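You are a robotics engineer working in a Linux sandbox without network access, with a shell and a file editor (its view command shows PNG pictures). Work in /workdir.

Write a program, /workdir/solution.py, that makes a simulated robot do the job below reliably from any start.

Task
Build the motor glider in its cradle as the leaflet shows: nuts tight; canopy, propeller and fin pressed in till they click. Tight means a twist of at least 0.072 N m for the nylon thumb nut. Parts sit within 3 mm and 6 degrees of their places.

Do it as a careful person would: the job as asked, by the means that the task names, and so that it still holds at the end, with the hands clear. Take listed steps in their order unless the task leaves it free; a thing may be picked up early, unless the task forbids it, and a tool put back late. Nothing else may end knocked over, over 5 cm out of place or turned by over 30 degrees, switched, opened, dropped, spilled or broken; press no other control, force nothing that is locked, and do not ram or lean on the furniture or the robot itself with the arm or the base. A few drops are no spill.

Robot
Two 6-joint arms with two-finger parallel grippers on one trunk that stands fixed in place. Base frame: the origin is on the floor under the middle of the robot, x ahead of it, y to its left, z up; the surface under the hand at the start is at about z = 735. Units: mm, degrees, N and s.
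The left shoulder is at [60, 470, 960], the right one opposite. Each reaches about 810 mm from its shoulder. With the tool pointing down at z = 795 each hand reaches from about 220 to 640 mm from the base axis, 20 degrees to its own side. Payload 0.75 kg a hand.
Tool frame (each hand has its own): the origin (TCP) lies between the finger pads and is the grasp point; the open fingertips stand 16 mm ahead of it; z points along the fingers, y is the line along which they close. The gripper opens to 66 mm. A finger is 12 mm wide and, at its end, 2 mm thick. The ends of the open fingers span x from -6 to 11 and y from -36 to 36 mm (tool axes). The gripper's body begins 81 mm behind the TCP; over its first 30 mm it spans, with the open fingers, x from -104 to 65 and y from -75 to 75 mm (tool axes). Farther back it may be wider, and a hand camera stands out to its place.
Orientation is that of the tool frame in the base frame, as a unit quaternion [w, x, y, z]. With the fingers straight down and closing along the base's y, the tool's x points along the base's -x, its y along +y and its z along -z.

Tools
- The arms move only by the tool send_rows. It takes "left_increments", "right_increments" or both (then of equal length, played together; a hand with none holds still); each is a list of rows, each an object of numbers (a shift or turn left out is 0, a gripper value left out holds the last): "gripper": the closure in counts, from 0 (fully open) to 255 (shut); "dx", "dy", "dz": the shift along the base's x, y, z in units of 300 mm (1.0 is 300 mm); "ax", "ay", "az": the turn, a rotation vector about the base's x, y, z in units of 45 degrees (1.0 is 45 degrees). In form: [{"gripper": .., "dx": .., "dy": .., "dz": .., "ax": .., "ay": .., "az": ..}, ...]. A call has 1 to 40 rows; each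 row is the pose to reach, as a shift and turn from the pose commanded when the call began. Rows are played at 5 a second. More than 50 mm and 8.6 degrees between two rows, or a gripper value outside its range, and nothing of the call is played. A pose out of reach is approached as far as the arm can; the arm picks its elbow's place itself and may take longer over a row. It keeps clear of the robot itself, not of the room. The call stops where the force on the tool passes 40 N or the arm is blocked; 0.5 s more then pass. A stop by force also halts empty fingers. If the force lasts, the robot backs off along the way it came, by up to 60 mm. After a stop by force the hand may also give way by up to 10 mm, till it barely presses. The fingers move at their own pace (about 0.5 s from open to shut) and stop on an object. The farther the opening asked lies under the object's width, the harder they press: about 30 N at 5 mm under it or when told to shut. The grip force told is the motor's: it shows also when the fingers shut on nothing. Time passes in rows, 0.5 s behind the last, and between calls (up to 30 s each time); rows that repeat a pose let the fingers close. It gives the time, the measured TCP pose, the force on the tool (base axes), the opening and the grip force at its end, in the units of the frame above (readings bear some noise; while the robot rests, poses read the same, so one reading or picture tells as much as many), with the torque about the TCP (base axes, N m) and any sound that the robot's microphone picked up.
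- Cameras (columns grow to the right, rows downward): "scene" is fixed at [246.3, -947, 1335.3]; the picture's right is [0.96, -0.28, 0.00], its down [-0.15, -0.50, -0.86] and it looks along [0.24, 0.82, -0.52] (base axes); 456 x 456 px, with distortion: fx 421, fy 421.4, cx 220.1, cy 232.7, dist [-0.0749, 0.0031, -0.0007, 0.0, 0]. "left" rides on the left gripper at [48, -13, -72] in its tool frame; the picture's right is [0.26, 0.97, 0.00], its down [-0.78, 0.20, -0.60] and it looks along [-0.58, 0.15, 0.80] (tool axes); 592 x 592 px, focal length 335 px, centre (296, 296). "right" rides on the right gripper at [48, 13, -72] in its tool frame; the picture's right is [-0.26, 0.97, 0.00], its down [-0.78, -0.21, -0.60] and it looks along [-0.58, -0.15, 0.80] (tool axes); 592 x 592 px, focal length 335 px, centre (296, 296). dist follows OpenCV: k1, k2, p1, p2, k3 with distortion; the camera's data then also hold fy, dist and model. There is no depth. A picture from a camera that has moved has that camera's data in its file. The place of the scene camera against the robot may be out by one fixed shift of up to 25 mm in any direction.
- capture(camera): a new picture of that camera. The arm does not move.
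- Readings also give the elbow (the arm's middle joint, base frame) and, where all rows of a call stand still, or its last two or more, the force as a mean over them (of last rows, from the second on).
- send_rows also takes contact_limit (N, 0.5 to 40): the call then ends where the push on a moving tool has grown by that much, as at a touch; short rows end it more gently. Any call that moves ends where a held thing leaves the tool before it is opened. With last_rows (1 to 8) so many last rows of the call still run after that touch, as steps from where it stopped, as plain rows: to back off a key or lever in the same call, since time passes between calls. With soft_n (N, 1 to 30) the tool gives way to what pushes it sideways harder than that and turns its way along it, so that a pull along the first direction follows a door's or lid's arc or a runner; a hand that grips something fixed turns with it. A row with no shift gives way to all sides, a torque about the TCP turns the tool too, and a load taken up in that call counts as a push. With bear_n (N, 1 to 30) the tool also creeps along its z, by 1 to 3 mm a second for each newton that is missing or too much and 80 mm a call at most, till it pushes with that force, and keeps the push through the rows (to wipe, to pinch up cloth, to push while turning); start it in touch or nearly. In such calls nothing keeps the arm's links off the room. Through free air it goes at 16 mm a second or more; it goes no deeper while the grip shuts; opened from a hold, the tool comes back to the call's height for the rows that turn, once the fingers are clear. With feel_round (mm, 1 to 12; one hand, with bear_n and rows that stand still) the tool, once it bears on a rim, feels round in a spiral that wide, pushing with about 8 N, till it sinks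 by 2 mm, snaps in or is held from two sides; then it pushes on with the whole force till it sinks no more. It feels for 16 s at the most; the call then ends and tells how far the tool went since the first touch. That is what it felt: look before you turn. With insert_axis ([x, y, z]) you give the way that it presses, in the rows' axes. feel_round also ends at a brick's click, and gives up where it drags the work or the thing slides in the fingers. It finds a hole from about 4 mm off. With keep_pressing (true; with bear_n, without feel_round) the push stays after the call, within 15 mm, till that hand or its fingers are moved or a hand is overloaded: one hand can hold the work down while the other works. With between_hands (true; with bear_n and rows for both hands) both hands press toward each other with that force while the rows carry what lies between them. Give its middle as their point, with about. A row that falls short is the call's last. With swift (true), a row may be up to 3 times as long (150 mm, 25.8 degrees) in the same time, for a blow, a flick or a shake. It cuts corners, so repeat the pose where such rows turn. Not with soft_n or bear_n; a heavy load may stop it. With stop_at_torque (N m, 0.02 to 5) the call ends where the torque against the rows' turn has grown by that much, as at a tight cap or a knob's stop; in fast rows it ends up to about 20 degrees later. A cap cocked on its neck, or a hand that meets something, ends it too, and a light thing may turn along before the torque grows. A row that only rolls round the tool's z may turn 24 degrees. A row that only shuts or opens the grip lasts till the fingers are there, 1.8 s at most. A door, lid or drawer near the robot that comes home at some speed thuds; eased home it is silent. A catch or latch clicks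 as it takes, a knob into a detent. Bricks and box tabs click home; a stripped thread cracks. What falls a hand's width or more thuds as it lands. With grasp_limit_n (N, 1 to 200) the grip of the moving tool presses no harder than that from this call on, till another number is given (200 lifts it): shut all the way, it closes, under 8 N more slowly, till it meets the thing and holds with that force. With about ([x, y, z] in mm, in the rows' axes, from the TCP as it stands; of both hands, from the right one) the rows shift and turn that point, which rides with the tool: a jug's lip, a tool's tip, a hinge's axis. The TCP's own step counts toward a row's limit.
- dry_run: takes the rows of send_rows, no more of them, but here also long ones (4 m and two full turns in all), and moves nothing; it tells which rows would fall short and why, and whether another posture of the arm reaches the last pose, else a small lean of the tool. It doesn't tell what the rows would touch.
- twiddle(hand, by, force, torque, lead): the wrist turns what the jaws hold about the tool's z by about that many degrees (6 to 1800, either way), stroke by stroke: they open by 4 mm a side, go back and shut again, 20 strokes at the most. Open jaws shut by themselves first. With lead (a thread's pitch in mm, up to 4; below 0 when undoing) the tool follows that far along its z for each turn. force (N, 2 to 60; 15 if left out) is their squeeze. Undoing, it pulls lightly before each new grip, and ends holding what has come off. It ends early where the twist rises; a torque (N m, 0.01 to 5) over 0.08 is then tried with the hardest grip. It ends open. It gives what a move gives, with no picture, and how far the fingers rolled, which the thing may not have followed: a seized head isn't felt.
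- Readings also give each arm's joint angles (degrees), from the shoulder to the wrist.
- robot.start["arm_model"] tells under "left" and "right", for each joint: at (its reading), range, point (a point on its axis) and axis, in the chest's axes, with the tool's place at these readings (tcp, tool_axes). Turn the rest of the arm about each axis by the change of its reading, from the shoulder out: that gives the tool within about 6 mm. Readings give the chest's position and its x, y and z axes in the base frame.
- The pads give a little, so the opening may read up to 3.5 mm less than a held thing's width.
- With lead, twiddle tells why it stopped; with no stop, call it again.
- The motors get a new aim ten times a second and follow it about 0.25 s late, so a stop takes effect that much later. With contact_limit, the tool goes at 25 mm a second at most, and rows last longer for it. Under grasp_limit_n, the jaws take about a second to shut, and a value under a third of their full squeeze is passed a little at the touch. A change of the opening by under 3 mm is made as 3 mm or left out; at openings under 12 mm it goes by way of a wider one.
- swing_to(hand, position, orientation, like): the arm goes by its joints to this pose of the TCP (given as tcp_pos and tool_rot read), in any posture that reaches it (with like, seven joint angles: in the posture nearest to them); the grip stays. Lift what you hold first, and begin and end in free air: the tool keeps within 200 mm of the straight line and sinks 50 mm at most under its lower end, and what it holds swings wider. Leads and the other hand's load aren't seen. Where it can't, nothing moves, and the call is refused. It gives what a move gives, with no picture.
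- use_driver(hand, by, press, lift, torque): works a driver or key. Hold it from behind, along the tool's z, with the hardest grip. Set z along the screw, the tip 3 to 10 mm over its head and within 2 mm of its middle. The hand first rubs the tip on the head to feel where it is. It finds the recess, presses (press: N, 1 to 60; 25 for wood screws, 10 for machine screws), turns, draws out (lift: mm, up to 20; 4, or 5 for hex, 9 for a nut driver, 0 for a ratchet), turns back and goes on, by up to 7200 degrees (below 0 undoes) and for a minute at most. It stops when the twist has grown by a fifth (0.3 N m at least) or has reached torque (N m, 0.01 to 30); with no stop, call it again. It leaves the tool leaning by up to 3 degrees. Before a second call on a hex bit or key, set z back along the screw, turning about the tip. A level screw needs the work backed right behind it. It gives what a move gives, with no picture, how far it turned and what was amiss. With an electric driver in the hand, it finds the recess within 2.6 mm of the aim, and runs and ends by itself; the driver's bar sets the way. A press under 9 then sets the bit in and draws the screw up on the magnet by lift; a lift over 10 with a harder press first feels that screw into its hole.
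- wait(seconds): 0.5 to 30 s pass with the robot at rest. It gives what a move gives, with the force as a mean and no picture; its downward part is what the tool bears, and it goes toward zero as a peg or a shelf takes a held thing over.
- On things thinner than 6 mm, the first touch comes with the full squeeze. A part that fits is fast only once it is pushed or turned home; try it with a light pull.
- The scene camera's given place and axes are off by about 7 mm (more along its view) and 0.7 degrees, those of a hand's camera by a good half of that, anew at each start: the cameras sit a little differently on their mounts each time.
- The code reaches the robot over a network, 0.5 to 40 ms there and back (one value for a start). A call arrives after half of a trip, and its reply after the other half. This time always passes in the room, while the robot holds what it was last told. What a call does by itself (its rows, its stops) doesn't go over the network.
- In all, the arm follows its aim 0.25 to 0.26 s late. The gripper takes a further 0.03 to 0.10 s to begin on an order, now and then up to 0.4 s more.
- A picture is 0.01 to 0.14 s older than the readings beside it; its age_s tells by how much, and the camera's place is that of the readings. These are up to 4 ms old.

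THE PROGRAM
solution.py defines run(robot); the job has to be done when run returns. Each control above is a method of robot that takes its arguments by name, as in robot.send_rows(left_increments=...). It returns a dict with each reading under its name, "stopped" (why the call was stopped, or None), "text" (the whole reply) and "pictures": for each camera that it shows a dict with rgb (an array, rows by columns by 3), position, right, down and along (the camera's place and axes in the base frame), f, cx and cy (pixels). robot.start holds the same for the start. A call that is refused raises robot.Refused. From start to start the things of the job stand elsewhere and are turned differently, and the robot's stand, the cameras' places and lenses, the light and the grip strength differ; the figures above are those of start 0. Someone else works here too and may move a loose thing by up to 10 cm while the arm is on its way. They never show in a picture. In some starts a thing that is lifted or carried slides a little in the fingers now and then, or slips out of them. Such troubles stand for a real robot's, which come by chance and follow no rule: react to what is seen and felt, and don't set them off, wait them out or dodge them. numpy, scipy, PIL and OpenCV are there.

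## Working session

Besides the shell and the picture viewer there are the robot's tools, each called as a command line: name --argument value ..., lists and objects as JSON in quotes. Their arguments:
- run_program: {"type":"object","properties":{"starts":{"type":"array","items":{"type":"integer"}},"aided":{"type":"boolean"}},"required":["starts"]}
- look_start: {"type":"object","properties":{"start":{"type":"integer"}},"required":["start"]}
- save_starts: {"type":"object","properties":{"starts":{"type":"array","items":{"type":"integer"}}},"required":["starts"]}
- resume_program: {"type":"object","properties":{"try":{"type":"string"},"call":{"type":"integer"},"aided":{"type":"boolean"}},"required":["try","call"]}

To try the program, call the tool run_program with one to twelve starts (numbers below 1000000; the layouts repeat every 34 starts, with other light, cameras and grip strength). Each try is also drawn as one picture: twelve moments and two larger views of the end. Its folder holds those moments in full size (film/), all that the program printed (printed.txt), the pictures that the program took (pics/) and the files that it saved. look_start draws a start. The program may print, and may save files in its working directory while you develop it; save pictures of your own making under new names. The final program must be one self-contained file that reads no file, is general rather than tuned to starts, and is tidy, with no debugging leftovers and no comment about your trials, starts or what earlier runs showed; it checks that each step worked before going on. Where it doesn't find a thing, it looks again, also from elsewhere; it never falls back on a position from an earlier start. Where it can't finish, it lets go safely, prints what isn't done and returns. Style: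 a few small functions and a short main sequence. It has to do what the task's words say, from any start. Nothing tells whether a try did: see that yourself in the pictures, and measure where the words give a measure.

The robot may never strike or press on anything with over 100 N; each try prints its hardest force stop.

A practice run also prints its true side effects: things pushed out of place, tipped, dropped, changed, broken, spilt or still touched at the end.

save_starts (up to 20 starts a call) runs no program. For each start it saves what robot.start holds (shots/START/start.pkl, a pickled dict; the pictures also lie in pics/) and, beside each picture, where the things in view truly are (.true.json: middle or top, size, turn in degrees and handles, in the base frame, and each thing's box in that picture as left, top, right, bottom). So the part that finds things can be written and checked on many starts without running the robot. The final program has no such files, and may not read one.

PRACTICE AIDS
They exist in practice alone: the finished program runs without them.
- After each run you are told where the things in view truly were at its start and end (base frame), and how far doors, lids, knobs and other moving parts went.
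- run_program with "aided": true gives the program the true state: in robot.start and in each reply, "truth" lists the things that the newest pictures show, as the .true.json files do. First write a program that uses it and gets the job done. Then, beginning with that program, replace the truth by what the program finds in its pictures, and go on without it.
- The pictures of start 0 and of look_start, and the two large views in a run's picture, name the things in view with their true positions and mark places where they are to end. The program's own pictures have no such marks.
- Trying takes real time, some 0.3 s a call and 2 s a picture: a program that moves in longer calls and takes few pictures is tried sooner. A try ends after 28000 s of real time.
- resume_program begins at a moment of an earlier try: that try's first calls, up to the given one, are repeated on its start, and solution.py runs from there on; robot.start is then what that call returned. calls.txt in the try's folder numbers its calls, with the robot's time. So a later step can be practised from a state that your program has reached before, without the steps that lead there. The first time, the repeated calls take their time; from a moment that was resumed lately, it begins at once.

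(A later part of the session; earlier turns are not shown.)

```bash
cd /workdir; cat src/f_plan.py src/g_find.py
```

```text
from e_kit import *  #DEV


# ---------------------------------------------------------------- planning

Carry = collections.namedtuple('Carry', 'arm grip start take end last')


def room(things, points, slack=0.0):
    """The least room between some points and the things."""
    return min(shape.distance(apply(inv(frame), points), np.broadcast_to(slack, len(points))) for shape, frame in things)


def assembled(parts):
    """The fuselage with these parts in their seats."""
    shapes = [FUSELAGE] + [part.shape.at(part.seat) for part in parts]
    return Shape([solid for shape in shapes for solid in shape.solids], [mark for shape in shapes for mark in shape.marks])


class Bench:
    """The arms and what is known of the things on the table."""

    def __init__(self, robot):
        self.robot, self.arms = robot, [Arm(robot, side) for side in ('left', 'right')]
        self.parts, self.glider, self.fuselage = kit(), FUSELAGE, FUSELAGE_HOME

    def board_distance(self):
        return np.mean([arm.board[0, 3] for arm in self.arms])

    def set_done(self, part, done):
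        part.done = done
        self.glider = assembled([part for part in self.parts if part.done])

    def things(self, but=None):
        away = [but] + [arm.load for arm in self.arms]
        lying = [(part.shape, part.frame) for part in self.parts if part not in away and not part.done and part.frame is not None]
        return [(GROUND, pose()), (STANDS, pose()), (self.glider, self.fuselage)] + lying

    def opening(self, part, frame, hold, width):
        """How far the fingers can open round a part that lies at a frame without touching anything, or None."""
        things, tool = self.things(part), frame @ hold
        for gap in np.minimum(width + np.array([1.5, 22, 14, 7]), 66):
            points, slack = hand_cloud(gap)
            free = all(room([thing], apply(tool, points), slack) > max(gap - width, 5) / 10 for thing in things)
            if gap < width + 2 and not free:
                break
            if gap > width + 2 and free and (part.foam or room([(part.shape, inv(hold))], points) > 2):
                return gap
        return None

    def hold_costs(self, part, frames, way=Z, skew=(0, 0)):
        """How awkward each grip is for each arm with the part at each frame; inf where it is out of reach."""
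        tools = askew(np.asarray(frames)[:, None] @ part.grips, *skew)
        leans = np.degrees(np.arccos(np.clip(-tools[..., 2, 2], -1, 1)))
        fair = leans < np.where(tools[..., 2, 0] > 0, 46, 56)
        costs = np.full((len(frames), len(self.arms), len(part.grips)), np.inf, 'f4')
        for index, arm in enumerate(self.arms):
            strains = [strain(arm.joints_at(pose(way * height) @ tools[fair])) for height in (0, part.depth + 8)]
            costs[:, index][fair] = (leans[fair] / 25) ** 2 + np.maximum(*strains)
        return costs + part.costs + norm(skew) / 3

    def spots(self, part, beyond):
        """Free places for putting a part down, that far from the board's middle line or more, and how crowded each is."""
        half = norm(part.shape.high - part.shape.low) / 2
        places = corners(np.arange(-145, 130, 15), [y for y in range(-420, 421, 30) if abs(y) >= beyond], [0])
        things = self.things(part)[1:] + [(assembled(self.parts), self.fuselage)]
        free = np.min([solid.distance(apply(inv(frame), places + lift * Z)) for shape, frame in things for solid in shape.solids
                       for lift in (8, 50, 90)], 0)
        free = np.minimum(np.minimum(free, 70), (BOARD_HALF - np.abs(places[:, :2])).min(1) + 8) - half
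        chosen = []
        for index in np.argsort(-free):
            if free[index] > 6 and all(norm(places[index] - places[other]) > 70 for other in chosen):
                chosen.append(index)
        return places[chosen], 25 / (free[chosen] + 10)

    def stops(self, part, rests, beyond=0):
        """Frames in which a part could be put down, and the costs of holding it there."""
        places, crowded = self.spots(part, beyond)
        frames = np.array([pose(place, turn * Z) @ rest for place in places for turn in range(0, 360, 30) for rest in rests]).reshape(-1, 4, 4)
        return frames, self.hold_costs(part, frames) + np.repeat(crowded, 12 * len(rests))[:, None, None]

    def chain(self, part, takes, goals, stops=None):
        """The cheapest way to one of the goals, with up to two stops: its cost and its first carry, or None.

        Takes are the ways to pick the part up, as (frame, skew) with the costs of each grip; those found blocked are struck out.
        """
        (starts, first), ends = takes, len(goals[0])
        frames, costs = goals if stops is None else map(np.concatenate, zip(goals, stops))
        free = functools.cache(lambda node, grip: self.opening(part, frames[node], part.grips[grip], part.widths[grip]))
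        while True:
            onward, stages = np.where(np.arange(len(frames)) < ends, 0, np.inf), []
            for _ in range(3):
                totals = costs + onward[:, None, None]
                stages.append((totals.argmin(0), costs + totals.min(0)))
                onward = np.minimum(onward, stages[-1][1].min((1, 2)) + 4)
            totals = first + totals.min(0)
            for start, arm, grip in zip(*np.unravel_index(np.argsort(totals, None)[:np.isfinite(totals).sum()], totals.shape)):
                frame, skew = starts[start]
                take = inv(frame) @ askew(frame @ part.grips[grip], *skew)
                if self.opening(part, frame, take, part.widths[grip]):
                    break
                first[start, :, grip] = np.inf
            else:
                return None
            node = stages.pop()[0][arm, grip]
            carry, needs = Carry(self.arms[arm], grip, frame, take, frames[node], node < ends), [(node, grip)]
            while node >= ends:
                targets, finish = stages.pop()
                hold = np.unravel_index(finish[node].argmin(), finish[node].shape)
                needs += [(node, hold[1]), (targets[hold], hold[1])]
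                node = targets[hold]
            blocked = [need for need in needs if not free(*need)]
            if not blocked:
                return totals[start, arm, grip], carry
            for node, grip in blocked:
                costs[node, :, grip] = np.inf

    def takes(self, part, skews=SKEWS):
        frames = part.frame @ part.twins
        return [(frame, skew) for skew in skews for frame in frames], np.concatenate([self.hold_costs(part, frames, Z, skew) for skew in skews])

    def seats(self, part):
        frames = self.fuselage @ part.seat @ part.twins
        return frames, 2 * self.hold_costs(part, frames, part.way)

    def plan(self, part, aside=False):
        """The next carry toward a part's seat or to a place aside, by way of free places where that is much easier, or None."""
        takes, goals = self.takes(part), self.stops(part, part.rests[:1], 270) if aside else self.seats(part)
        best = self.chain(part, takes, goals)
        for rests, fair in ((part.rests[:1], 8), (part.rests[:3], 1000)):
            if best is None or (best[0] > fair and part.home is None):
                best = self.chain(part, takes, goals, self.stops(part, rests))

    def stays_in_reach(self, part):
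        """Whether a part will still be easy to take when the parts before it have been built in."""
        glider, self.glider = self.glider, assembled(self.parts[:self.parts.index(part)])
        best = self.chain(part, self.takes(part, SKEWS[:1]), self.seats(part))
        self.glider = glider
        return best is not None and best[0] < 9

    def route(self, arm, goal, gap):
        """Joint angles that lead to the goal's, over whatever is in the way."""
        points = np.r_[hand_cloud(gap)[0][::4], np.zeros((0, 3)) if arm.load is None else apply(arm.hold, arm.load.cloud)]

        def clearance(joints):
            return room(self.things(), apply(arm.tool_at(joints), points))

        needed = min(20, clearance(arm.joints) - 1, clearance(goal) - 1)
        for lift in (0, 4, 8, 14, 22, 32):
            up = np.array([0, -lift, 0, 0, 0, 0])
            path = [arm.joints + up, goal + up, goal] if lift else [goal]
            over = subdivided([arm.joints + up, goal + up], 15, 6)
            if all(clearance(joints) > (20 if lift else needed) for joints in over):
                break
        return path

    def travel(self, arm, goal, gap=None):
        """Takes a hand to a pose in free air; the other hand makes way first."""
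        other = self.arms[arm is self.arms[0]]
        if min(norm((other.tool - tool)[:2, 3]) for tool in np.linspace(arm.tool, goal, 6)) < 400:
            self.park(other)
        joints = np.clip(arm.joints_at(goal), LOWEST - 4, HIGHEST + 4)
        arm.follow(self.route(arm, joints, arm.gap if gap is None else max(gap, arm.gap)), gap)

    def park(self, arm):
        if not arm.parked:
            arm.follow(self.route(arm, arm.rest, 66), 66 if arm.load is None else None)
from f_plan import *  #DEV


# ---------------------------------------------------------------- finding and measuring

CELLS = corners(np.arange(-225, 351, 25), np.arange(-550, 551, 25), [3])


def screens(bench, arm, but=None):
    """What may hide a part from an arm's camera."""
    held = [] if arm.load in (None, but) else [(arm.load.shape, arm.tool @ arm.hold)]
    return bench.things(but)[1:] + [arm.hand] + held


def quality(fit):
    """The share of a fitted outline that lies on edges of the picture."""
    return fit[2] / (fit[3] + 10)


def looking_at(arm, target, distance, azimuth, elevation):
    """The tool's pose with its camera that far from a target, looking down on it."""
    turn = rot(azimuth * Z) @ rot((elevation + 127) * Y)
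    return pose(target - distance * rot(azimuth * Z) @ rot(elevation * Y) @ X - turn @ arm.mount[:3, 3], turn)


def find_bearings(bench, arm, count):
    """Looks at the board from several sides until the arm knows where it stands."""
    side = np.array([1, 1 if arm.side == 'left' else -1, 1])
    for target, azimuth, elevation, gap in 2 * [((-20, 120, 0), -45, 60, 66), ((0, 300, 0), 15, 70, 30), ((20, 330, 0), -10, 50, 66),
                                                ((-60, 40, 0), -60, 70, 66), ((-80, 250, 0), -25, 75, 66)]:
        bench.travel(arm, looking_at(arm, side * target, 300, side[1] * azimuth, elevation), gap if arm.ready else 66)
        picture = arm.capture()
        arm.find_fingers(picture)
        arm.look(picture)
        count -= arm.located
        if count == 0:
            return
    raise Trouble('the board is not found')


def outlooks(bench):
    """Poses from which a hand can look round, each with the cells that its camera has in plain sight."""
    result = []
    for arm, waist, far, high, lean in itertools.product(bench.arms, range(-60, 61, 15), range(300, 651, 70), (-60, 20), (-20, 0, 20)):
        tool = arm.ends(arm.errors)[0] @ pose(turn=waist * Z) @ pose((far, 0, high), (180 - lean) * Y)
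        if -170 < tool[0, 3] < 230 and abs(tool[1, 3]) < 470 and strain(arm.joints_at(tool)) < 2:
            view = View.planned(tool @ arm.mount)
            pixels, away = view.project(CELLS), norm(CELLS - view.camera[:3, 3], axis=1)
            seen = view.inside(pixels, 35) & (away < 420)
            for shape, frame in bench.things()[1:3] + [(fingers(66), tool)]:
                seen[seen] = view.depths(pixels[seen], shape, frame).min(0) > away[seen] - 12
            result.append((arm, tool, seen))
    return result


def search(bench, wanted):
    """Looks round until these parts are found, first near where they were last."""
    hope = np.where(np.all(np.abs(CELLS[:, :2]) < BOARD_HALF + 40, 1), 1.0, 0.2)
    for part in wanted:
        if part.lost_at is not None:
            hope += 20 * (norm((CELLS - part.lost_at)[:, :2], axis=1) < 120)
    choices = outlooks(bench)
    for attempt in range(16):
        if all(part.frame is not None for part in wanted):
            return
        arm, tool, seen = choices.pop(np.argmax([hope @ seen for _, _, seen in choices]))
        bench.travel(arm, tool, 66)
        spot_parts(bench, arm, arm.look())
        hope *= np.where(seen, 0.1, 1)
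    raise Trouble(f"not found: {', '.join(part.name for part in wanted if part.frame is None)}")


def measure(bench, arm, view, part):
    """Refines where a resting part is; tells whether it is there."""
    middle = apply(part.frame, part.shape.middle)
    frame, _, agree, expected = view.fit(part.shape, part.frame, spread(4, 4, 0.2, 0.3, 0.3, 8), screens(bench, arm, part), (12, 6, 3, 2), middle)
    note('measure', part.name, agree, expected, between(part.frame, frame, middle))  #DEV
    if agree > max(12, 0.55 * expected):
        part.frame = frame
        return True
    return False


def squashed(arm):
    """The shape of the held part; foam is narrower in the grip."""
    if not arm.load.foam:
        return arm.load.shape
    return arm.load.shape.at(np.diag([*(1 + (min((arm.gap + 1) / arm.width, 1) - 1) * arm.hold[1, :3].round() ** 2), 1]))


def measure_load(bench, arm, view, doubt, turns=((0, 0, 0),)):
    """Refines how a part sits in the fingers, in which it may have made one of some turns; searches farther where it has slipped."""
    tool, part, shape = arm.tool, arm.load, squashed(arm)
    pinch, others = apply(tool, PINCH), screens(bench, arm, part)
    guesses = [tool @ moved(arm.hold, np.r_[0, 0, 0, turn], PINCH) for turn in turns]
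    fits = [max((view.fit(shape, guess, turned(doubt, tool), others, (10, 5, 3, 2), pinch) for guess in guesses), key=quality)]
    arm.hold = inv(tool) @ (guesses[0] if len(turns) == 1 else fits[0][0])
    if quality(fits[0]) < 0.75:
        shifts = corners(np.arange(-9, 10, 1.5), [0], np.arange(-6, 10, 1.5))
        holds = [moved(arm.hold, np.r_[0, 0, 0, turn * Y], PINCH) for turn in range(-24, 25, 4)]
        scores = np.array([view.contrasts(shape, tool @ hold, shifts @ hold[:3, :3]) for hold in holds])
        turn, shift = np.unravel_index(scores.argmax(), scores.shape)
        fits.append(view.fit(shape, tool @ moved(holds[turn], shifts[shift]), turned(spread(2, 1, 2, 2, 4, 2), tool), others, (8, 5, 3, 2), pinch))
    frame, _, agree, expected = max(fits, key=lambda fit: quality(fit) * (1.1 if fit is fits[0] else 1))
    note('load', part.name, [fit[2:] for fit in fits], between(arm.hold, inv(tool) @ frame, PINCH))  #DEV
    if agree > max(12, 0.45 * expected):
        arm.hold = inv(tool) @ frame


def measure_glider(bench, arm, view, point, slid, sunk):
    """Refines where the glider lies; it has a little play in its cradle and gives under a push."""
    others = [thing for thing in screens(bench, arm) if thing[0] is not bench.glider]
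    guess = moved(FUSELAGE_HOME, bench.fuselage[1, 3] * Y)
    frame, _, agree, expected = view.fit(bench.glider, guess, spread(0.7, slid, sunk, sunk / 4, 0.7, 0.2), others, (10, 5, 3, 2), point)
    note('glider', agree, expected, between(FUSELAGE_HOME, frame, point))  #DEV
    if agree > max(20, 0.5 * expected):
        bench.fuselage = frame


def is_seated(bench, arm, view, part, proud=0):
    """Measures a part that has been let go, and tells whether it is in its seat or at most that far out of it."""
    middle = apply(part.frame, part.shape.middle)
    measure_glider(bench, arm, view, middle, 1.5, 0.3)
    seat = bench.fuselage @ part.seat
    fits = [view.fit(part.shape, guess, spread(1.5, 1.5, 1.5, 3, 3, 3), screens(bench, arm, part), (10, 5, 3, 2), middle)
            for guess in (pose(proud * Z) @ seat, part.frame)]
    frame, _, agree, expected = max(fits, key=lambda fit: fit[2])
    miss = between(seat, frame, middle)
    note('seated', part.name, [fit[2:] for fit in fits], miss)  #DEV
    part.frame = frame if agree > max(12, 0.5 * expected) else None
    miss[2] -= np.clip(miss[2], 0, proud)
    return part.frame is not None and norm(miss[:3]) < 2.5 and norm(miss[3:5] if len(part.twins) > 2 else miss[3:]) < 5 + proud
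```

```bash
cd /workdir; cat src/h_job.py src/i_main.py
```

```text
from g_find import *  #DEV


# ---------------------------------------------------------------- taking and putting down

def rehearse(arm, goal, straight, way=Z):
    """Practises an approach short of its end, until the hand arrives on the mark."""
    for attempt in range(4):
        arm.close_in(goal, straight, way)
        miss = arm.miss(goal, apply(goal, PINCH))
        note('rehearsed', miss)  #DEV
        if norm(miss[:3]) < 2.5:
            break


def arrive(arm, goal, straight):
    """Comes down to a pose, again if the hand ends off the mark."""
    for attempt in range(5):
        arm.close_in(goal, straight)
        miss = arm.miss(goal, apply(goal, PINCH))
        note('arrived', miss, arm.force)  #DEV
        if norm(miss[:3]) < 1.6 + 0.3 * attempt:
            break


def holds(arm):
    return arm.squeeze > 3 and (arm.width / 4 if arm.load.foam else arm.width - 4.5) < arm.gap < arm.width + 3


def pick(bench, arm, part, grip, hold):
    """Takes a part off the table with the tool at a pose in the part's frame; it ends in the grip of that number."""
    width = part.widths[grip]
    pinch, points = apply(part.frame @ hold, PINCH), apply(part.frame, part.cloud)
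    rise = points[norm((points - pinch)[:, :2], axis=1) < 45, 2].max() - pinch[2] + 6
    bench.travel(arm, pose((rise + 10) * Z) @ part.frame @ hold @ pose(-25 * Z), bench.opening(part, part.frame, hold, width))
    for rehearsed in (False, True):
        if not measure(bench, arm, arm.look(), part):
            part.frame = None
            raise Trouble(f'the {part.name} is not where it was')
        if not rehearsed:
            rehearse(arm, pose((rise + 2) * Z) @ part.frame @ hold, rise)
    arrive(arm, part.frame @ hold, rise)
    arm.grip(0)
    arm.step([np.zeros(6)] * 2, 0)
    arm.load, arm.hold, arm.width = part, inv(arm.tool) @ part.frame, width
    note('gripped', arm.gap, arm.squeeze, width, between(hold, inv(arm.hold))[:3], arm.force)  #DEV
    if not holds(arm):
        raise Trouble(f'the {part.name} was missed')
    arm.hold[1, 3] -= apply(arm.hold @ hold, PINCH)[1]
    skew = rotvec(inv(part.grips[grip]) @ hold)
    measure_load(bench, arm, arm.look(), spread(2, 1, 1, 2, 1, 3), np.linspace(skew, 0 * skew, 1 + round(norm(skew) / 6)))
    arm.glide(pose((part.depth + 15) * Z) @ arm.tool)


def release(bench, arm):
    """Opens the fingers and draws them clear."""
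    part = arm.load
    part.frame, arm.load = arm.tool @ arm.hold, None
    arm.grip(bench.opening(part, part.frame, inv(arm.hold), arm.width) or arm.width + 7)
    arm.glide(pose(35 * Z) @ arm.tool)


def look_at_load(bench, arm, doubt):
    view = arm.look()
    if not holds(arm):
        raise Trouble(f'the {arm.load.name} has slipped out')
    measure_load(bench, arm, view, doubt)
    return view


def put_down(bench, arm, frame):
    """Sets the held part down on the board."""
    bench.travel(arm, pose(40 * Z) @ frame @ inv(arm.hold))
    look_at_load(bench, arm, spread(0.7, 0.3, 0.7, 0.3, 1, 0.3))
    goal = frame @ inv(arm.hold)
    rehearse(arm, pose(12 * Z) @ goal, 12)
    arm.close_in(pose(-Z) @ goal, 12)
    arm.push(goal, -Z, frame[:3, 3], 2)
    arm.relax()
    part = arm.load
    release(bench, arm)
    part.frame = moved(frame, (part.frame - frame)[:3, 3] * (1, 1, 0))


# ---------------------------------------------------------------- seating

def seat_at(bench, part, height):
    return bench.fuselage @ pose(part.way * height) @ part.seat


def holding(bench, arm, height):
    """The tool's pose with the held part that far out of its seat."""
    return seat_at(bench, arm.load, height) @ inv(arm.hold)


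def offset(bench, arm):
    """How far the held part is out of its seat, and how far beside it."""
    shift = between(seat_at(bench, arm.load, 0), arm.tool @ arm.hold)[:3]
    return shift @ arm.load.way, shift - shift @ arm.load.way * arm.load.way


def check_load(bench, arm, slid, sunk):
    """Measures the held part and the glider from where the hand is."""
    view = look_at_load(bench, arm, spread(0.7, 0.3, 0.7, 0.5, 2, 0.3))
    measure_glider(bench, arm, view, seat_at(bench, arm.load, arm.load.depth)[:3, 3], slid, sunk)
    note('offset', *offset(bench, arm), rotvec(arm.tool @ arm.hold @ inv(seat_at(bench, arm.load, 0))))  #DEV


def peephole(bench, arm):
    """A pose near the seat in which the held part hides little of it."""
    part, mouth, choices = arm.load, seat_at(bench, arm.load, arm.load.depth)[:3, 3], []
    for shift in ((0, 0, 25), (-30, 0, 25), (30, 0, 25), (0, -45, 30), (0, 45, 30), (0, 70, 25)):
        tool = pose(shift) @ holding(bench, arm, part.depth + 5)
        view = View.planned(tool @ arm.mount)
        points, tangents, _ = view.samples(bench.glider, bench.fuselage, [(part.shape, tool @ arm.hold), (fingers(arm.gap), tool)])
        weights = 1 / (1 + (norm(apply(bench.fuselage, points) - mouth, axis=1) / 60) ** 2)
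        free = room(bench.things(), apply(tool @ arm.hold, part.cloud)) > 10 and strain(arm.joints_at(tool), 3) < np.inf
        choices.append((min(*(weights @ tangents[:, :2] ** 2), 12) - norm(shift) / 15 + 100 * free, tool))
    return max(choices, key=lambda choice: choice[0])[1]


def hover(bench, arm):
    """Measures the seat, and brings the held part in front of it."""
    part = arm.load
    bench.travel(arm, peephole(bench, arm))
    check_load(bench, arm, 3, 0.3)
    tool = holding(bench, arm, 0)
    if room(bench.things(), apply(tool, hand_cloud(arm.gap)[0])) < -2 or strain(arm.joints_at(tool), 6) == np.inf:
        raise Trouble(f'the {part.name} sits badly in the fingers')
    rehearse(arm, holding(bench, arm, part.depth + 7), 12, part.way)
    check_load(bench, arm, 0.3, 0.3)


def enter(bench, arm):
    """Offers the held part to its seat a few times; tells whether it went in instead of meeting the rim."""
    part, allowance = arm.load, np.zeros(3)
    height = max(part.depth - 7, -2)
    for attempt in range(6):
        arm.close_in(pose(allowance) @ holding(bench, arm, height), 12 - allowance @ part.way, part.way)
        out, aside = offset(bench, arm)
        note('peck', out - height, aside, arm.force)  #DEV
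        allowance = 0.4 * aside + (out - height) * part.way
        likely = out < height + 3 and (height > 0 or norm(aside) < 1.1)
        if likely or attempt == 2:
            check_load(bench, arm, 1, 2)
            if (likely or height > 0) and offset(bench, arm)[0] < height + 3.8:
                return True
    arm.glide(pose(20 * part.way) @ arm.tool)
    return False


def press(bench, arm):
    """Pushes the held part home: lightly, or harder and harder until it clicks."""
    part, clicked = arm.load, False
    for force in np.arange(3, 34, 2.5) if part.clicks else [2]:
        clicked = bool(arm.push(holding(bench, arm, 0), -force * part.way, seat_at(bench, part, 0)[:3, 3], 2).get('heard'))
        note('push', force, *offset(bench, arm), arm.force)  #DEV
        if clicked:
            break
    arm.relax()
    if part.clicks and not clicked:
        raise Trouble(f'the {part.name} does not click')


# ---------------------------------------------------------------- the board

def fingertip(point, lean):
    """The pose of the shut fingers at a point, leaning away from the robot."""
    turn = rot((180 - lean) * Y)
    return pose(point - turn @ PINCH, turn)


def touch(bench, arm, points):
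    """Brings the shut fingers down to the handiest free one of some points; gives their pose there."""
    cloud, slack = hand_cloud(0)
    tools = [fingertip(point, lean) for point in points for lean in range(0, 31, 10)]
    for tool in sorted(tools, key=lambda tool: strain(arm.joints_at(tool)) - abs(tool[1, 3]) / 200 + 5 * tool[2, 2]):
        if room(bench.things()[1:], apply(tool, cloud), slack) > 15:
            bench.travel(arm, pose(50 * Z) @ tool, 0)
            arm.look()
            rehearse(arm, pose(25 * Z) @ tool, 10)
            arm.close_in(tool, 25)
            return tool
    raise Trouble('there is no free place to touch the board')


def take_post(bench, arm):
    """Grips the near end of one of the cradle's posts; gives the tool's pose there."""
    point, width = POSTS[bench.arms.index(arm)]
    tool = fingertip(np.array(point), 35)
    bench.travel(arm, pose((-10, 0, 55)) @ tool, width + 26)
    arm.look()
    rehearse(arm, pose(30 * Z) @ tool, 12)
    arrive(arm, tool, 30)
    arm.grip(0)
    note('post', arm.gap, width, arm.miss(tool, point))  #DEV
    if abs(arm.gap - width) > 4:
        raise Trouble('the cradle was missed')
    return arm.tool


def slide_board(bench, goal, way):
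    """With both hands, draws the board near by its cradle (way -1) or pushes it away by its edge (way 1)."""
    for attempt in range(3):
        stroke = (goal - bench.board_distance()) * X
        note('board', [arm.board[:3, 3] for arm in bench.arms], [heading(arm.board) for arm in bench.arms])  #DEV
        if way * stroke[0] < 15:
            return
        tools, rows = [], {}
        for arm, side in zip(bench.arms, (1, -1)):
            tools.append(take_post(bench, arm) if way < 0 else touch(bench, arm, corners([-212], side * np.arange(220, 431, 30), [-9])))
            shares = np.r_[0, 0, np.linspace(0, 1, 24), np.ones(6)]
            forces = 7 * way * np.r_[0.3, 0.6, np.ones(26), 0.6, 0.3, 0, 0]
            path = [pose(share * (stroke + 9 * (way > 0) * X)) @ tools[-1] for share in shares]
            aims = [arm.pushing(tool, force * X, apply(tool, PINCH)) for tool, force in zip(path, forces)]
            rows[arm.side + '_increments'] = as_rows([between(tool_for(arm.joints), tool_for(aim)) for aim in aims])
        reply = bench.robot.send_rows(**rows)
        for arm, tool in zip(bench.arms, tools):
            arm.read(reply)
            note('stroke', between(tool, arm.tool), arm.force)  #DEV
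            arm.board_moved((arm.tool - tool)[0, 3] * X)
            arm.grip(66 if way < 0 else 0)
            arm.glide(pose((-15, 0, 45)) @ arm.tool)
        for arm in bench.arms:
            find_bearings(bench, arm, 1)


def hold_board(bench, arm):
    """Presses the board down with the shut fingers, so that it stays put under a push from the side."""
    tool = touch(bench, arm, corners(np.arange(-90, 91, 15), np.arange(-390, -239, 15), [0]))
    arm.push(tool, -25 * Z, apply(tool, PINCH))


# ---------------------------------------------------------------- the nuts

def roll(arm, turns, gaps):
    """Rolls the wrist through angles from where it was last sent, with a gap between the fingers for each."""
    axis = tool_for(arm.joints)[:3, 2]
    arm.step([np.r_[0, 0, 0, turn * axis] for turn in turns], gaps)


def straddle(bench, nut):
    """Brings the open fingers of the handier arm down round a nut on its stud; gives that arm."""
    centre, choices = seat_at(bench, nut, 11)[:3, 3], []
    for arm, lean, skew in itertools.product(bench.arms, range(0, 36, 2), (0, -25, 25)):
        azimuth = arm.joints_at(fingertip(centre, 0))[0] + skew
        turn = rot(azimuth * Z) @ rot((180 - lean) * Y)
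        tool = pose(centre - turn @ (PINCH - 1.2 * X), turn)
        choices.append((lean + abs(skew) / 5 + 2 * strain(arm.joints_at(pose(20 * Z) @ tool)), arm, tool))
    _, arm, tool = min(choices, key=lambda choice: choice[0])
    bench.travel(arm, pose(35 * Z) @ tool, 24)
    measure_glider(bench, arm, arm.look(), centre, 1, 0.3)
    tool = pose(seat_at(bench, nut, 11)[:3, 3] - centre) @ tool
    rehearse(arm, pose(12 * Z) @ tool, 12)
    arrive(arm, tool, 12)
    return arm


def resists(arm):
    """Twists the nut firmly from the wrist's middle position, and tells whether it holds out against that."""
    roll(arm, (-23, -46, -46, -46), (22, 22, 22, 10))
    twists = []
    for _ in range(2):
        roll(arm, (6, 12, 12), 10)
        twists.append(-arm.moment @ tool_for(arm.joints)[:3, 2])
    note('twist', twists, arm.gap, arm.squeeze)  #DEV
    roll(arm, (0, 22), (22, 22))
    return max(twists) > 0.11


def tighten(bench, nut):
    """Runs a nut down its stud with strokes of the wrist, until it has twice stood up to a firm twist."""
    arm, firm = straddle(bench, nut), 0
    roll(arm, (17, 34), 22)
    for batch in range(24):
        roll(arm, 5 * [0, -23, -46, -68, -68, -46, -23, 0], 5 * (4 * [22] + 4 * [12 if firm else 13.6]))
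        note('strokes', arm.gap, arm.squeeze, apply(arm.tool, PINCH), arm.force, arm.moment)  #DEV
        if not 14 < arm.gap < 19:
            break
        if batch > 7:
            firm = firm + 1 if resists(arm) else 0
        if firm == 2:
            break
    roll(arm, (0, 0, -17, -34), 24)
    arm.glide(pose(35 * Z) @ arm.tool)
    if firm < 2 or not is_seated(bench, arm, arm.look(), nut):
        raise Trouble('the nut is not tight')
from h_job import *  #DEV


# ---------------------------------------------------------------- the job

HANDY, NEAREST, LONGEST_PULL = 455, 378, 150


def carry(bench, part, aside=False):
    """Picks a part up. Gives the arm if its grip suits the seat; else puts the part where it can be taken better."""
    if part.frame is None:
        search(bench, [part])
    while not (plan := bench.plan(part, aside)):
        nearer = max(bench.board_distance() - 45, NEAREST, bench.board_home - LONGEST_PULL)
        if nearer > bench.board_distance() - 16:
            raise Trouble(f'the {part.name} cannot be reached')
        slide_board(bench, nearer, -1)
    arm, grip, part.frame, take, goal, last = plan
    note('PLAN', part.name, arm.side, grip, last, angle((part.frame @ take)[:3, 2], -Z), angle((goal @ part.grips[grip])[:3, 2], -Z), goal[:3, 3])  #DEV
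    pick(bench, arm, part, grip, take)
    if last and not aside:
        part.seat = pose(part.seat[:3, 3], (inv(bench.fuselage) @ goal)[:3, :3])
        return arm
    put_down(bench, arm, goal)
    return None


def seat(bench, arm):
    """Puts the held part in its seat and lets go; tells whether it is there."""
    part, other = arm.load, bench.arms[arm is bench.arms[0]]
    if part.way @ Z == 0:
        hold_board(bench, other)
    for attempt in range(3):
        hover(bench, arm)
        note('CP', 'over%d' % bench.parts.index(part))  #DEV
        if enter(bench, arm):
            break
    else:
        raise Trouble(f'the {part.name} does not go in')
    press(bench, arm)
    release(bench, arm)
    if other.aim is not None:
        withdraw(other)
    return is_seated(bench, arm, arm.look(), part, 5 * (part.name == 'nut'))


def withdraw(arm):
    arm.relax()
    arm.glide(pose(40 * Z) @ arm.tool)


def install(bench, part):
    for attempt in range(5):
        arm = carry(bench, part)
        if arm:
            break
    if not arm or not seat(bench, arm):
        raise Trouble(f'the {part.name} is not in its seat')
    if part.name == 'nut':
        note('CP', 'on%d' % bench.parts.index(part))  #DEV
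        tighten(bench, part)
    bench.set_done(part, True)
    note('CP', 'done%d' % bench.parts.index(part))  #DEV
```

```bash
cd /workdir; cat dev/harness.py dev/x9.py dev/sv.py dev/cl.py dev/lg dev/sim.py dev/dv.py
```

```text
import sys,os,pickle,time,re
sys.path[:0]=['/workdir/src','/workdir/dev']
import numpy as np
np.set_printoptions(precision=2,suppress=True,linewidth=200)
import a_geom,d_arm,f_plan
from a_geom import *
S=dict(n=0,t=0,truth={},views=0,bench=None,tag='')
def fmt(a): return '%.2f'%a if isinstance(a,(float,np.floating)) else re.sub(r'\s+',' ',str(a))
def say(*a):
    if a[0]=='CP': return checkpoint(a[1])
    with open('log.txt','a') as f: f.write('%d %.0fs v%d '%(S['n'],S['t'],S['views']-1)+' '.join(map(fmt,a))+'\n')
a_geom.HOOKS[:]=[say]
class Logged:
    def __init__(s,r): s.r=r;s.start=r.start;s.Refused=r.Refused;s.keep(r.start)
    def keep(s,r):
        for t in r.get('truth') or []:
            old=[u for u in S['truth'].get(t['name'],[]) if norm(np.subtract(u['centre'],t['centre']))>15]
            S['truth'][t['name']]=([t]+old)[:2 if 'nut' in t['name'] or 'servo' in t['name'] else 1]
    def __getattr__(s,name):
        def call(**k):
            r=getattr(s.r,name)(**k);S['n']+=1;S['t']=r.get('time',S['t']);s.keep(r)
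            extra={a:b for a,b in r.items() if not a.startswith(('left','right','chest','time','text','stopped','pictures','truth','stops so','taken'))}
            if r.get('stopped') or extra: say('!!',r.get('stopped') or '',extra)
            if name!='capture':
                with open('calls.pkl','ab') as f: pickle.dump((S['n'],name,k,{a:b for a,b in r.items() if a not in('pictures','truth')}),f)
            return r
        return call
if not hasattr(d_arm.Arm,'look0'):
    d_arm.Arm.look0=d_arm.Arm.look
if not hasattr(d_arm.Arm,'calibrate0'): d_arm.Arm.calibrate0=d_arm.Arm.calibrate
def calibrate(self,camera,doubt):
    new=between(self.camera_at(self.errors),camera);self.calibrate0(camera,doubt);say('look',self.side[0],'new',new,'res',between(self.camera_at(self.errors),camera))
d_arm.Arm.calibrate=calibrate
def look(self,picture=None):
    picture=picture or self.capture();v=self.look0(picture);B=S['bench']
    if not self.located: say('look',self.side[0],'no grid')
    dump(B,'v%03d.pkl'%S['views'],dict(pic=picture,camera=v.camera,side=self.side,truth=dict(S['truth'])));S['views']+=1
    return v
d_arm.Arm.look=look
def state(B):
    return dict(fuselage=B.fuselage,parts=[{k:v for k,v in p.__dict__.items() if k in('frame','done','sure','seat','lost_at')} for p in B.parts],
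      arms=[{k:(B.parts.index(v) if k=='load' and v is not None else v) for k,v in a.__dict__.items() if k!='robot'} for a in B.arms],extra={k:v for k,v in B.__dict__.items() if k not in('arms','parts','fuselage','robot','glider')})
def dump(B,name,more={}):
    pickle.dump(dict(state=state(B),n=S['n'],**more),open(name,'wb'))
def restore(st,robot=None):
    B=f_plan.Bench.__new__(f_plan.Bench);B.parts=f_plan.kit();B.fuselage=st['fuselage'];B.arms=[];B.__dict__.update(st.get('extra',{}))
    for p,d in zip(B.parts,st['parts']): p.__dict__.update({k:v for k,v in d.items() if k!='seat' or 'seat2' in st.get('extra',{})})
    for d in st['arms']:
        a=d_arm.Arm.__new__(d_arm.Arm);a.aim=None;a.__dict__.update(d);a.robot=robot
        if a.load is not None: a.load=B.parts[a.load]
        if len(a.errors)==18:
            a.errors=np.r_[a.errors,np.zeros(6)];P=np.zeros((24,24));P[:18,:18]=a.error_doubt*4;P[18:,18:]=d_arm.SCATTER;a.error_doubt=P;a.looked_from=a.joints;a.ready=a.located=True
        B.arms.append(a)
    B.robot=robot;B.glider=f_plan.assembled([p for p in B.parts if p.done])
    return B
def checkpoint(name): say('CHECKPOINT',name,S['n']);dump(S['bench'],'cp_%s.pkl'%name)
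def begin(robot,resume=None,n=None):
    R=Logged(robot)
    if resume:
        d=pickle.load(open(resume,'rb'));B=restore(d['state'],R);S['n']=n or d['n']
        for a in B.arms:
            if a.side+'_tcp_pos' in robot.start: a.read(robot.start)
    else: B=f_plan.Bench(R)
    B.seat2=1;S['bench']=B;return R,B
def board():
    t=S['truth']['blue project board'][0];return pose((*t['centre'][:2],747),(0,0,(t['yaw']+180)%180-90))
def from_truth(B,only=None):
    b=inv(board())
    for name in('battery','receiver','servo','canopy','nut'):
        P=[p for p in B.parts if p.name==name and not p.done and (only is None or p is only)];T=[t for n,l in S['truth'].items() if name in n for t in l if t['centre'][2]<790]
        for p,t in zip(P,T): p.frame=b@pose((*t['centre'][:2],t['foot_top_z'][0]),(0,0,t['yaw']+90))
def truth(name):
    b=inv(board());return [(apply(b,t['centre']),t['yaw']+90+heading(b),t['tilt'],np.array(t['foot_top_z'])-747) for n,l in S['truth'].items() if name in n for t in l]
def start_no(): return int(os.getcwd().split('start')[-1])
from harness import *
import i_main
from i_main import *
def search(B,parts):
    B.robot.capture(camera='scene');from_truth(B)
i_main.search=search
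def wake(B):
    for arm in B.arms:
        p=B.robot.start['pictures'][arm.side];arm.find_fingers(p);arm.look(p)
    for arm in B.arms: find_bearings(B,arm,3)
def tell(B):
    B.robot.capture(camera='scene');say('TRUTH',[(n.split()[-1][:4],np.round(t[0]).astype(int).tolist(),int(t[1]),t[2]) for n in('fuselage','batt','rece','servo','canopy','prop','tailpl','fin','wing','nut') for t in truth(n)])
def survey(B,n):
    hope=np.where(np.all(np.abs(CELLS[:, :2]) < BOARD_HALF + 40, 1), 1.0, 0.2);C=outlooks(B);S['truth'].clear();B.robot.capture(camera='scene')
    for i in range(n):
        arm,tool,seen=C.pop(np.argmax([hope@s for _,_,s in C]));hope*=np.where(seen,.1,1);B.travel(arm,tool,66);arm.look();say('survey',i)
    from_truth(B)
def run(robot):
    k=start_no();R,B=begin(robot)
    try:
        wake(B);B.board_home=B.board_distance();checkpoint('seen')
        slide_board(B,HANDY,-1);checkpoint('pulled');survey(B,8);say(S['truth']['blue project board'][0]);checkpoint('found')
        for i in PLAN[k]:
            if i==8:
                for nut in B.parts[9:]:
                    for _ in range(3):
                        if B.parts.index(nut) in PLAN[k] and not B.stays_in_reach(nut): carry(B,nut,True)
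            install(B,B.parts[i]);tell(B)
        if 8 not in PLAN[k]: slide_board(B,B.board_home,1);tell(B);say(S['truth']['blue project board'][0])
    except Trouble as t: say('TROUBLE',t);print('TROUBLE',t)
PLAN={9:(8,9),15:(8,10),16:(8,9),18:(6,7),22:(6,7),25:(6,7),30:(6,7),20:(4,5),28:(4,5),5:(4,5),19:(0,1,2),29:(2,3,1)}
"""sv.py run v1 v2 ...: draws logged views with the model edges (state of the next view's dump if it exists)"""
from dv import *
from harness import restore
from h_job import *
def rd(r): return sorted(glob.glob(f'/workdir/runs/{r}*'))[0]
def load(r,i):
    d=pickle.load(open(rd(r)+'/v%03d.pkl'%i,'rb'));B=restore(d['state']);arm=B.arms[d['side']=='right'];return B,arm,View(d['pic'],d['camera']),d
if __name__=='__main__':
    ims=[];A=sys.argv[2:];size=int(A.pop(0)[1:]) if A[0][0]=='s' else 592
    for a in A:
        i,*f=a.split(':');B,arm,v,d=load(sys.argv[1],int(i));items=[(FUSELAGE,FUSELAGE_HOME if 'h' in f else B.fuselage),arm.hand]+[(p.shape,arm.tool@arm.hold if p is arm.load else p.frame) for p in B.parts if p.frame is not None]
        box=None
        for z in f:
            if z.isdigit(): w=int(z);c=v.project(apply(arm.tool,PINCH+(0,0,8)));x0,y0=np.clip(c-w/2,0,592-w).astype(int);box=(x0,y0,w,w)
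        ims.append(lab(draw(v,[] if 'n' in f else items,box=box or (0,0,592,592),size=size,gam=.8),a))
    n=min(len(ims),max(1,1500//size));ims+=[0*ims[0]]*(-len(ims)%n)
    cv2.imwrite('/workdir/pics/m.png',np.vstack([np.hstack(ims[i:i+n]) for i in range(0,len(ims),n)]))
"""cl.py run first last: the pinch point after each call, in the board frame (calibration of the nearest view)"""
from sv import *
r,a,b=sys.argv[1],int(sys.argv[2]),int(sys.argv[3]);f=open(rd(r)+'/calls.pkl','rb');C=[]
try:
    while 1: C.append(pickle.load(f))
except EOFError: pass
V=[pickle.load(open(p,'rb')) for p in sorted(glob.glob(rd(r)+'/v*.pkl'))];B=restore(min(V,key=lambda d:abs(d['n']-a))['state'])
for n,name,k,rep in C:
    if a<=n<=b:
        for arm in B.arms:
            rows=k.get(arm.side+'_increments')
            if rows:
                arm.read(rep);print(n,arm.side[0],len(rows),'cmd',np.array([rows[-1][q] for q in('dx','dy','dz')])*300,'pinch',apply(arm.tool,PINCH),'gap',arm.gap,arm.squeeze,'F',arm.force,'j',arm.joints.round(1),rep.get('heard') or '',rep['stopped'] or '')
#!/bin/bash
# usage: lg RUNPREFIX_start [from-line] ; prints the log without look lines
d=$(ls -d /workdir/runs/$1* | head -1); grep -v ' look . new' $d/log.txt | grep -v -E ' (spare|mount|fingers) ' | cut -d' ' -f1,3- | sed 's/array//g; s/np.float64//g' | tail -n ${2:-200} | cut -c1-${W:-150}
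from dv import *
from h_job import *
class R: pass
def truth_of(k):
    TT={}
    for f in glob.glob(f'/workdir/shots/{k}/pics/*.true.json'):
        for t in json.load(open(f))['things']: TT[t['name'],tuple(t['centre'])]=t
    TT=list(TT.values())
    b=np.array([np.array(t['centre'][:2])-o for t in TT for n,o in (('fuselage',(15,-4)),('wing',(-115,0)),('fin',(100,-388))) if n in t['name']][0])
    return TT,b
def frame_of(t,b,part,k=0):
    rest=part.rests[0]
    if t['tilt']>60 and part.name!='propeller':
        rest=part.rests[3+k%2] if part.name=='receiver' and t['foot_top_z'][1]-t['foot_top_z'][0]>20 else part.rests[1+k%2]
    z=-12 if t['foot_top_z'][0]<740 and not 5<t['tilt']<60 else 0
    return pose((t['centre'][0]-b[0],t['centre'][1]-b[1],z),(0,0,t['yaw']+90))@rest
def bench_for(k,to=None):
    r=R();r.start=pickle.load(open(f'/workdir/shots/{k}/start.pkl','rb'));B=Bench(r);TT,b=truth_of(k);pull=0 if to is None else max(b[0]-to,0)
    for a in B.arms: a.errors[:2]=520-b[0]+pull,-b[1]
    for t in TT:
        for p in B.parts:
            if p.frame is None and p.name in t['name']:
                p.frame=frame_of(t,b,p,k)
                if apply(p.frame,p.shape.points)[:,2].min()<-5: p.frame[0,3]+=pull
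                break
    return B,b
def lean(T): return angle(T[:3,2],-Z)
if __name__=='__main__':
  for k in map(int,sys.argv[2:]) if sys.argv[2:] else range(34):
    B,b=bench_for(k,int(sys.argv[1]));out=[]
    early=[p for p in B.parts[-2:] if p.frame is not None and not B.stays_in_reach(p)]
    for p in early+[p for p in B.parts if p not in early]:
        if p.frame is None: out.append(p.name[:3]+':?');B.set_done(p,True);continue
        s='';t=time.time()
        for i in range(4):
            pl=B.plan(p,p in early)
            if not pl: s+='FAIL(%d,%d)'%tuple(p.frame[:2,3]);break
            arm,g,a,K,e,last=pl
            s+='%s%s%d%s/%d'%(arm.side[0].upper(),'xyz'[np.abs(p.grips[g,:3,1]).argmax()],lean(a@K),'~%d'%norm(rotvec(inv(p.grips[g])@K)) if norm(rotvec(inv(p.grips[g])@K))>1 else '',lean(e@p.grips[g]));p.frame=e
            el=arm.joints_at(a@K)[2]
            if el<28: s+='[e%d]'%el
            if last: break
        if p in early: s+='>(%d,%d)%s'%(*p.frame[:2,3],B.stays_in_reach(p))
        else: B.set_done(p,True)
        if p.home is None or '~' in s or 'F' in s: out.append(p.name[:2]+'*'*(p in early)+':'+s+('(%.0fs)'%(time.time()-t) if time.time()-t>3 else ''))
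    print(k,b.astype(int),' '.join(out),flush=True)
import sys;sys.path[:0]=['/workdir/src','/workdir/dev']
import pickle,glob,time,json
from c_view import *
from mont import mont
np.set_printoptions(precision=2,suppress=True,linewidth=170)
def lab(im,t,y=16):
    im=np.ascontiguousarray(im);cv2.putText(im,t,(3,y),0,0.5,(0,255,0),1);return im
def sd(*a): return np.diag(np.array(a,float)**2)
def draw(v,items,others=(),sc=2,gam=0.7,box=None,size=None,pad=25,reach=3):
    S=[]
    for sh,fr in items:
        p,t,ti=v.samples(sh,fr,[o for o in list(others)+list(items) if o[0] is not sh])
        if len(p)==0: continue
        px,o=v.across(apply(fr,p),t@fr[:3,:3].T);S.append((px,o,v.edges(px,o,ti,reach)))
    if box is None:
        if size and S:
            a=np.vstack([s[0] for s in S]);c=(a.min(0)+a.max(0))/2;w=min(int((a.max(0)-a.min(0)).max()+2*pad),592);x0,y0=np.clip(c-w/2,0,592-w).astype(int);box=(x0,y0,w,w)
        else: box=(0,0,592,592)
    x0,y0,w,h=box
    if size: sc=size/w
    im=cv2.resize(v.rgb[y0:y0+h,x0:x0+w,::-1],(int(round(w*sc)),int(round(h*sc))),interpolation=cv2.INTER_CUBIC);im=(255*(np.clip(im,0,255)/255)**gam).astype('u1')
    f=lambda p:tuple(int(round(16*((a-b+.5)*sc-.5))) for a,b in zip(p,(x0,y0)))
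    for px,o,e in S:
        for a,b,c in zip(px,o,e):
            cv2.circle(im,f(a),16,(0,0,255) if np.isnan(c) else (0,255,0) if abs(c)<1 else (0,255,255),-1,cv2.LINE_AA,4)
    return im
def calib(make,p0,obs,prior,reaches=(6,4,3,2,2),verbose=True):
    """make(p, ob)->Shape; obs: list of dict(v, key, others); poses: shared dict in each ob['poses'][key]=(frame, guess, spread)"""
    names=list(p0);p=np.array([p0[k] for k in names],float);pp=p.copy();pr=np.array([1/prior.get(k,prior['*'])**2 for k in names])
    P=obs[0]['poses'];keys=list(P);n=len(p)
    for reach in reaches:
        H=np.zeros((n+6*len(keys),)*2);b=np.zeros(len(H));allr=[];cache={}
        def shapes(ob):
            k=ob.get('sk')
            if k not in cache: cache[k]=[make(dict(zip(names,p+d)),ob) for d in np.vstack([np.zeros(n),0.02*np.eye(n)])]
            return cache[k]
        for ob in obs:
            v=ob['v'];fr=P[ob['key']][0];sh=shapes(ob);pts,tan,ti=v.samples(sh[0],fr,ob.get('others',()))
            if 'sel' in ob: k=ob['sel'](pts);pts,tan,ti=pts[k],tan[k],ti[k]
            if len(pts)<6: continue
            W=apply(fr,pts);px,o=v.across(W,tan@fr[:3,:3].T);e=v.edges(px,o,ti,reach);ok=np.isfinite(e);r=-np.nan_to_num(e)
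            loc=apply(inv(v.camera),W);pull=np.c_[o,-np.sum(o*loc[:,:2],1)/loc[:,2]]*v.focal/loc[:,2:]@v.camera[:3,:3].T
            J=np.zeros((len(r),len(H)));i=n+6*keys.index(ob['key']);J[:,i:i+6]=np.c_[pull,np.radians(np.cross(W-fr[:3,3],pull))]
            for j in range(n):
                E=np.vstack([it.ends for it in sh[j+1].solids+sh[j+1].marks if it.tint is not None]);d=E[:,1]-E[:,0]
                t=np.clip(np.einsum('ijk,jk->ij',pts[:,None]-E[:,0],d)/np.maximum((d*d).sum(1),1e-9),0,1);Q=E[:,0]+t[...,None]*d-pts[:,None]
                Q=Q[np.arange(len(pts)),norm(Q,axis=2).argmin(1)];Q[norm(Q,axis=1)>0.2]=0;J[:,j]=np.sum((Q@fr[:3,:3].T)*pull,1)/0.02
            w=ok/(1+(r/max(reach/2,.7))**2)**2;H+=J.T@(J*w[:,None]);b+=J.T@(w*r);allr.append(np.where(ok,r,np.nan))
        H[:n,:n]+=np.diag(pr);b[:n]+=pr*(p-pp)
        for i,k in enumerate(keys):
            s=slice(n+6*i,n+6*i+6);A=inv(P[k][2]);H[s,s]+=A;b[s]+=A@between(P[k][1],P[k][0])
        x=-np.linalg.solve(H,b);p+=x[:n]
        for i,k in enumerate(keys): P[k][0]=moved(P[k][0],x[n+6*i:n+6*i+6])
        allr=np.concatenate(allr)
    if verbose:
        print('n',len(allr),'found %.2f good %.2f mad %.2f'%(np.isfinite(allr).mean(),np.mean(np.abs(allr)<1),np.nanmedian(np.abs(allr))))
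        print(' '.join('%s=%.2f(%.2f)'%(k,a,s) for k,a,s in zip(names,p,np.sqrt(np.diag(inv(H))))))
    return dict(zip(names,p))

def hand(gap):
    tip=[(-.8,0,15),(-.8,1.6,15),(9.2,0,14.3),(9.2,1.6,14.3),(-19.1,5,-36.9),(-19.1,25.2,-36.9),(20,5,-39.6),(20,25.2,-39.6)]
    base=np.vstack([corners((-26,24),(5,26),(-40,-55)),corners((-21,18),(5,26),(-33,)),corners((-22,19),(6,26),(-80,))])
    return Shape([Solid((np.array(p)+(0,gap/2,0))*(1,s,1),t) for s in(-1,1) for p,t in((tip,DARK),(base,None))])
def views006():
    import ld,kin
    L,S=ld.load('006');Cs=pickle.load(open('/workdir/dev/C006.pkl','rb'));V={}
    off={'right':pose((4.06,6.4,2.24),(-.41,.23,-.26)),'left':pose((1.15,.81,2.61),(.06,.11,.68))};H=hand(66)
    for i,C in Cs.items():
        h=S[i]['h'];v=View(S[i]['pic'],C);v.hand=(H,C@inv(inv(kin.tcp(S[i]['r'],h))@kin.campose(S[i]['pic']))@off[h]);V[i]=v
    return V
```

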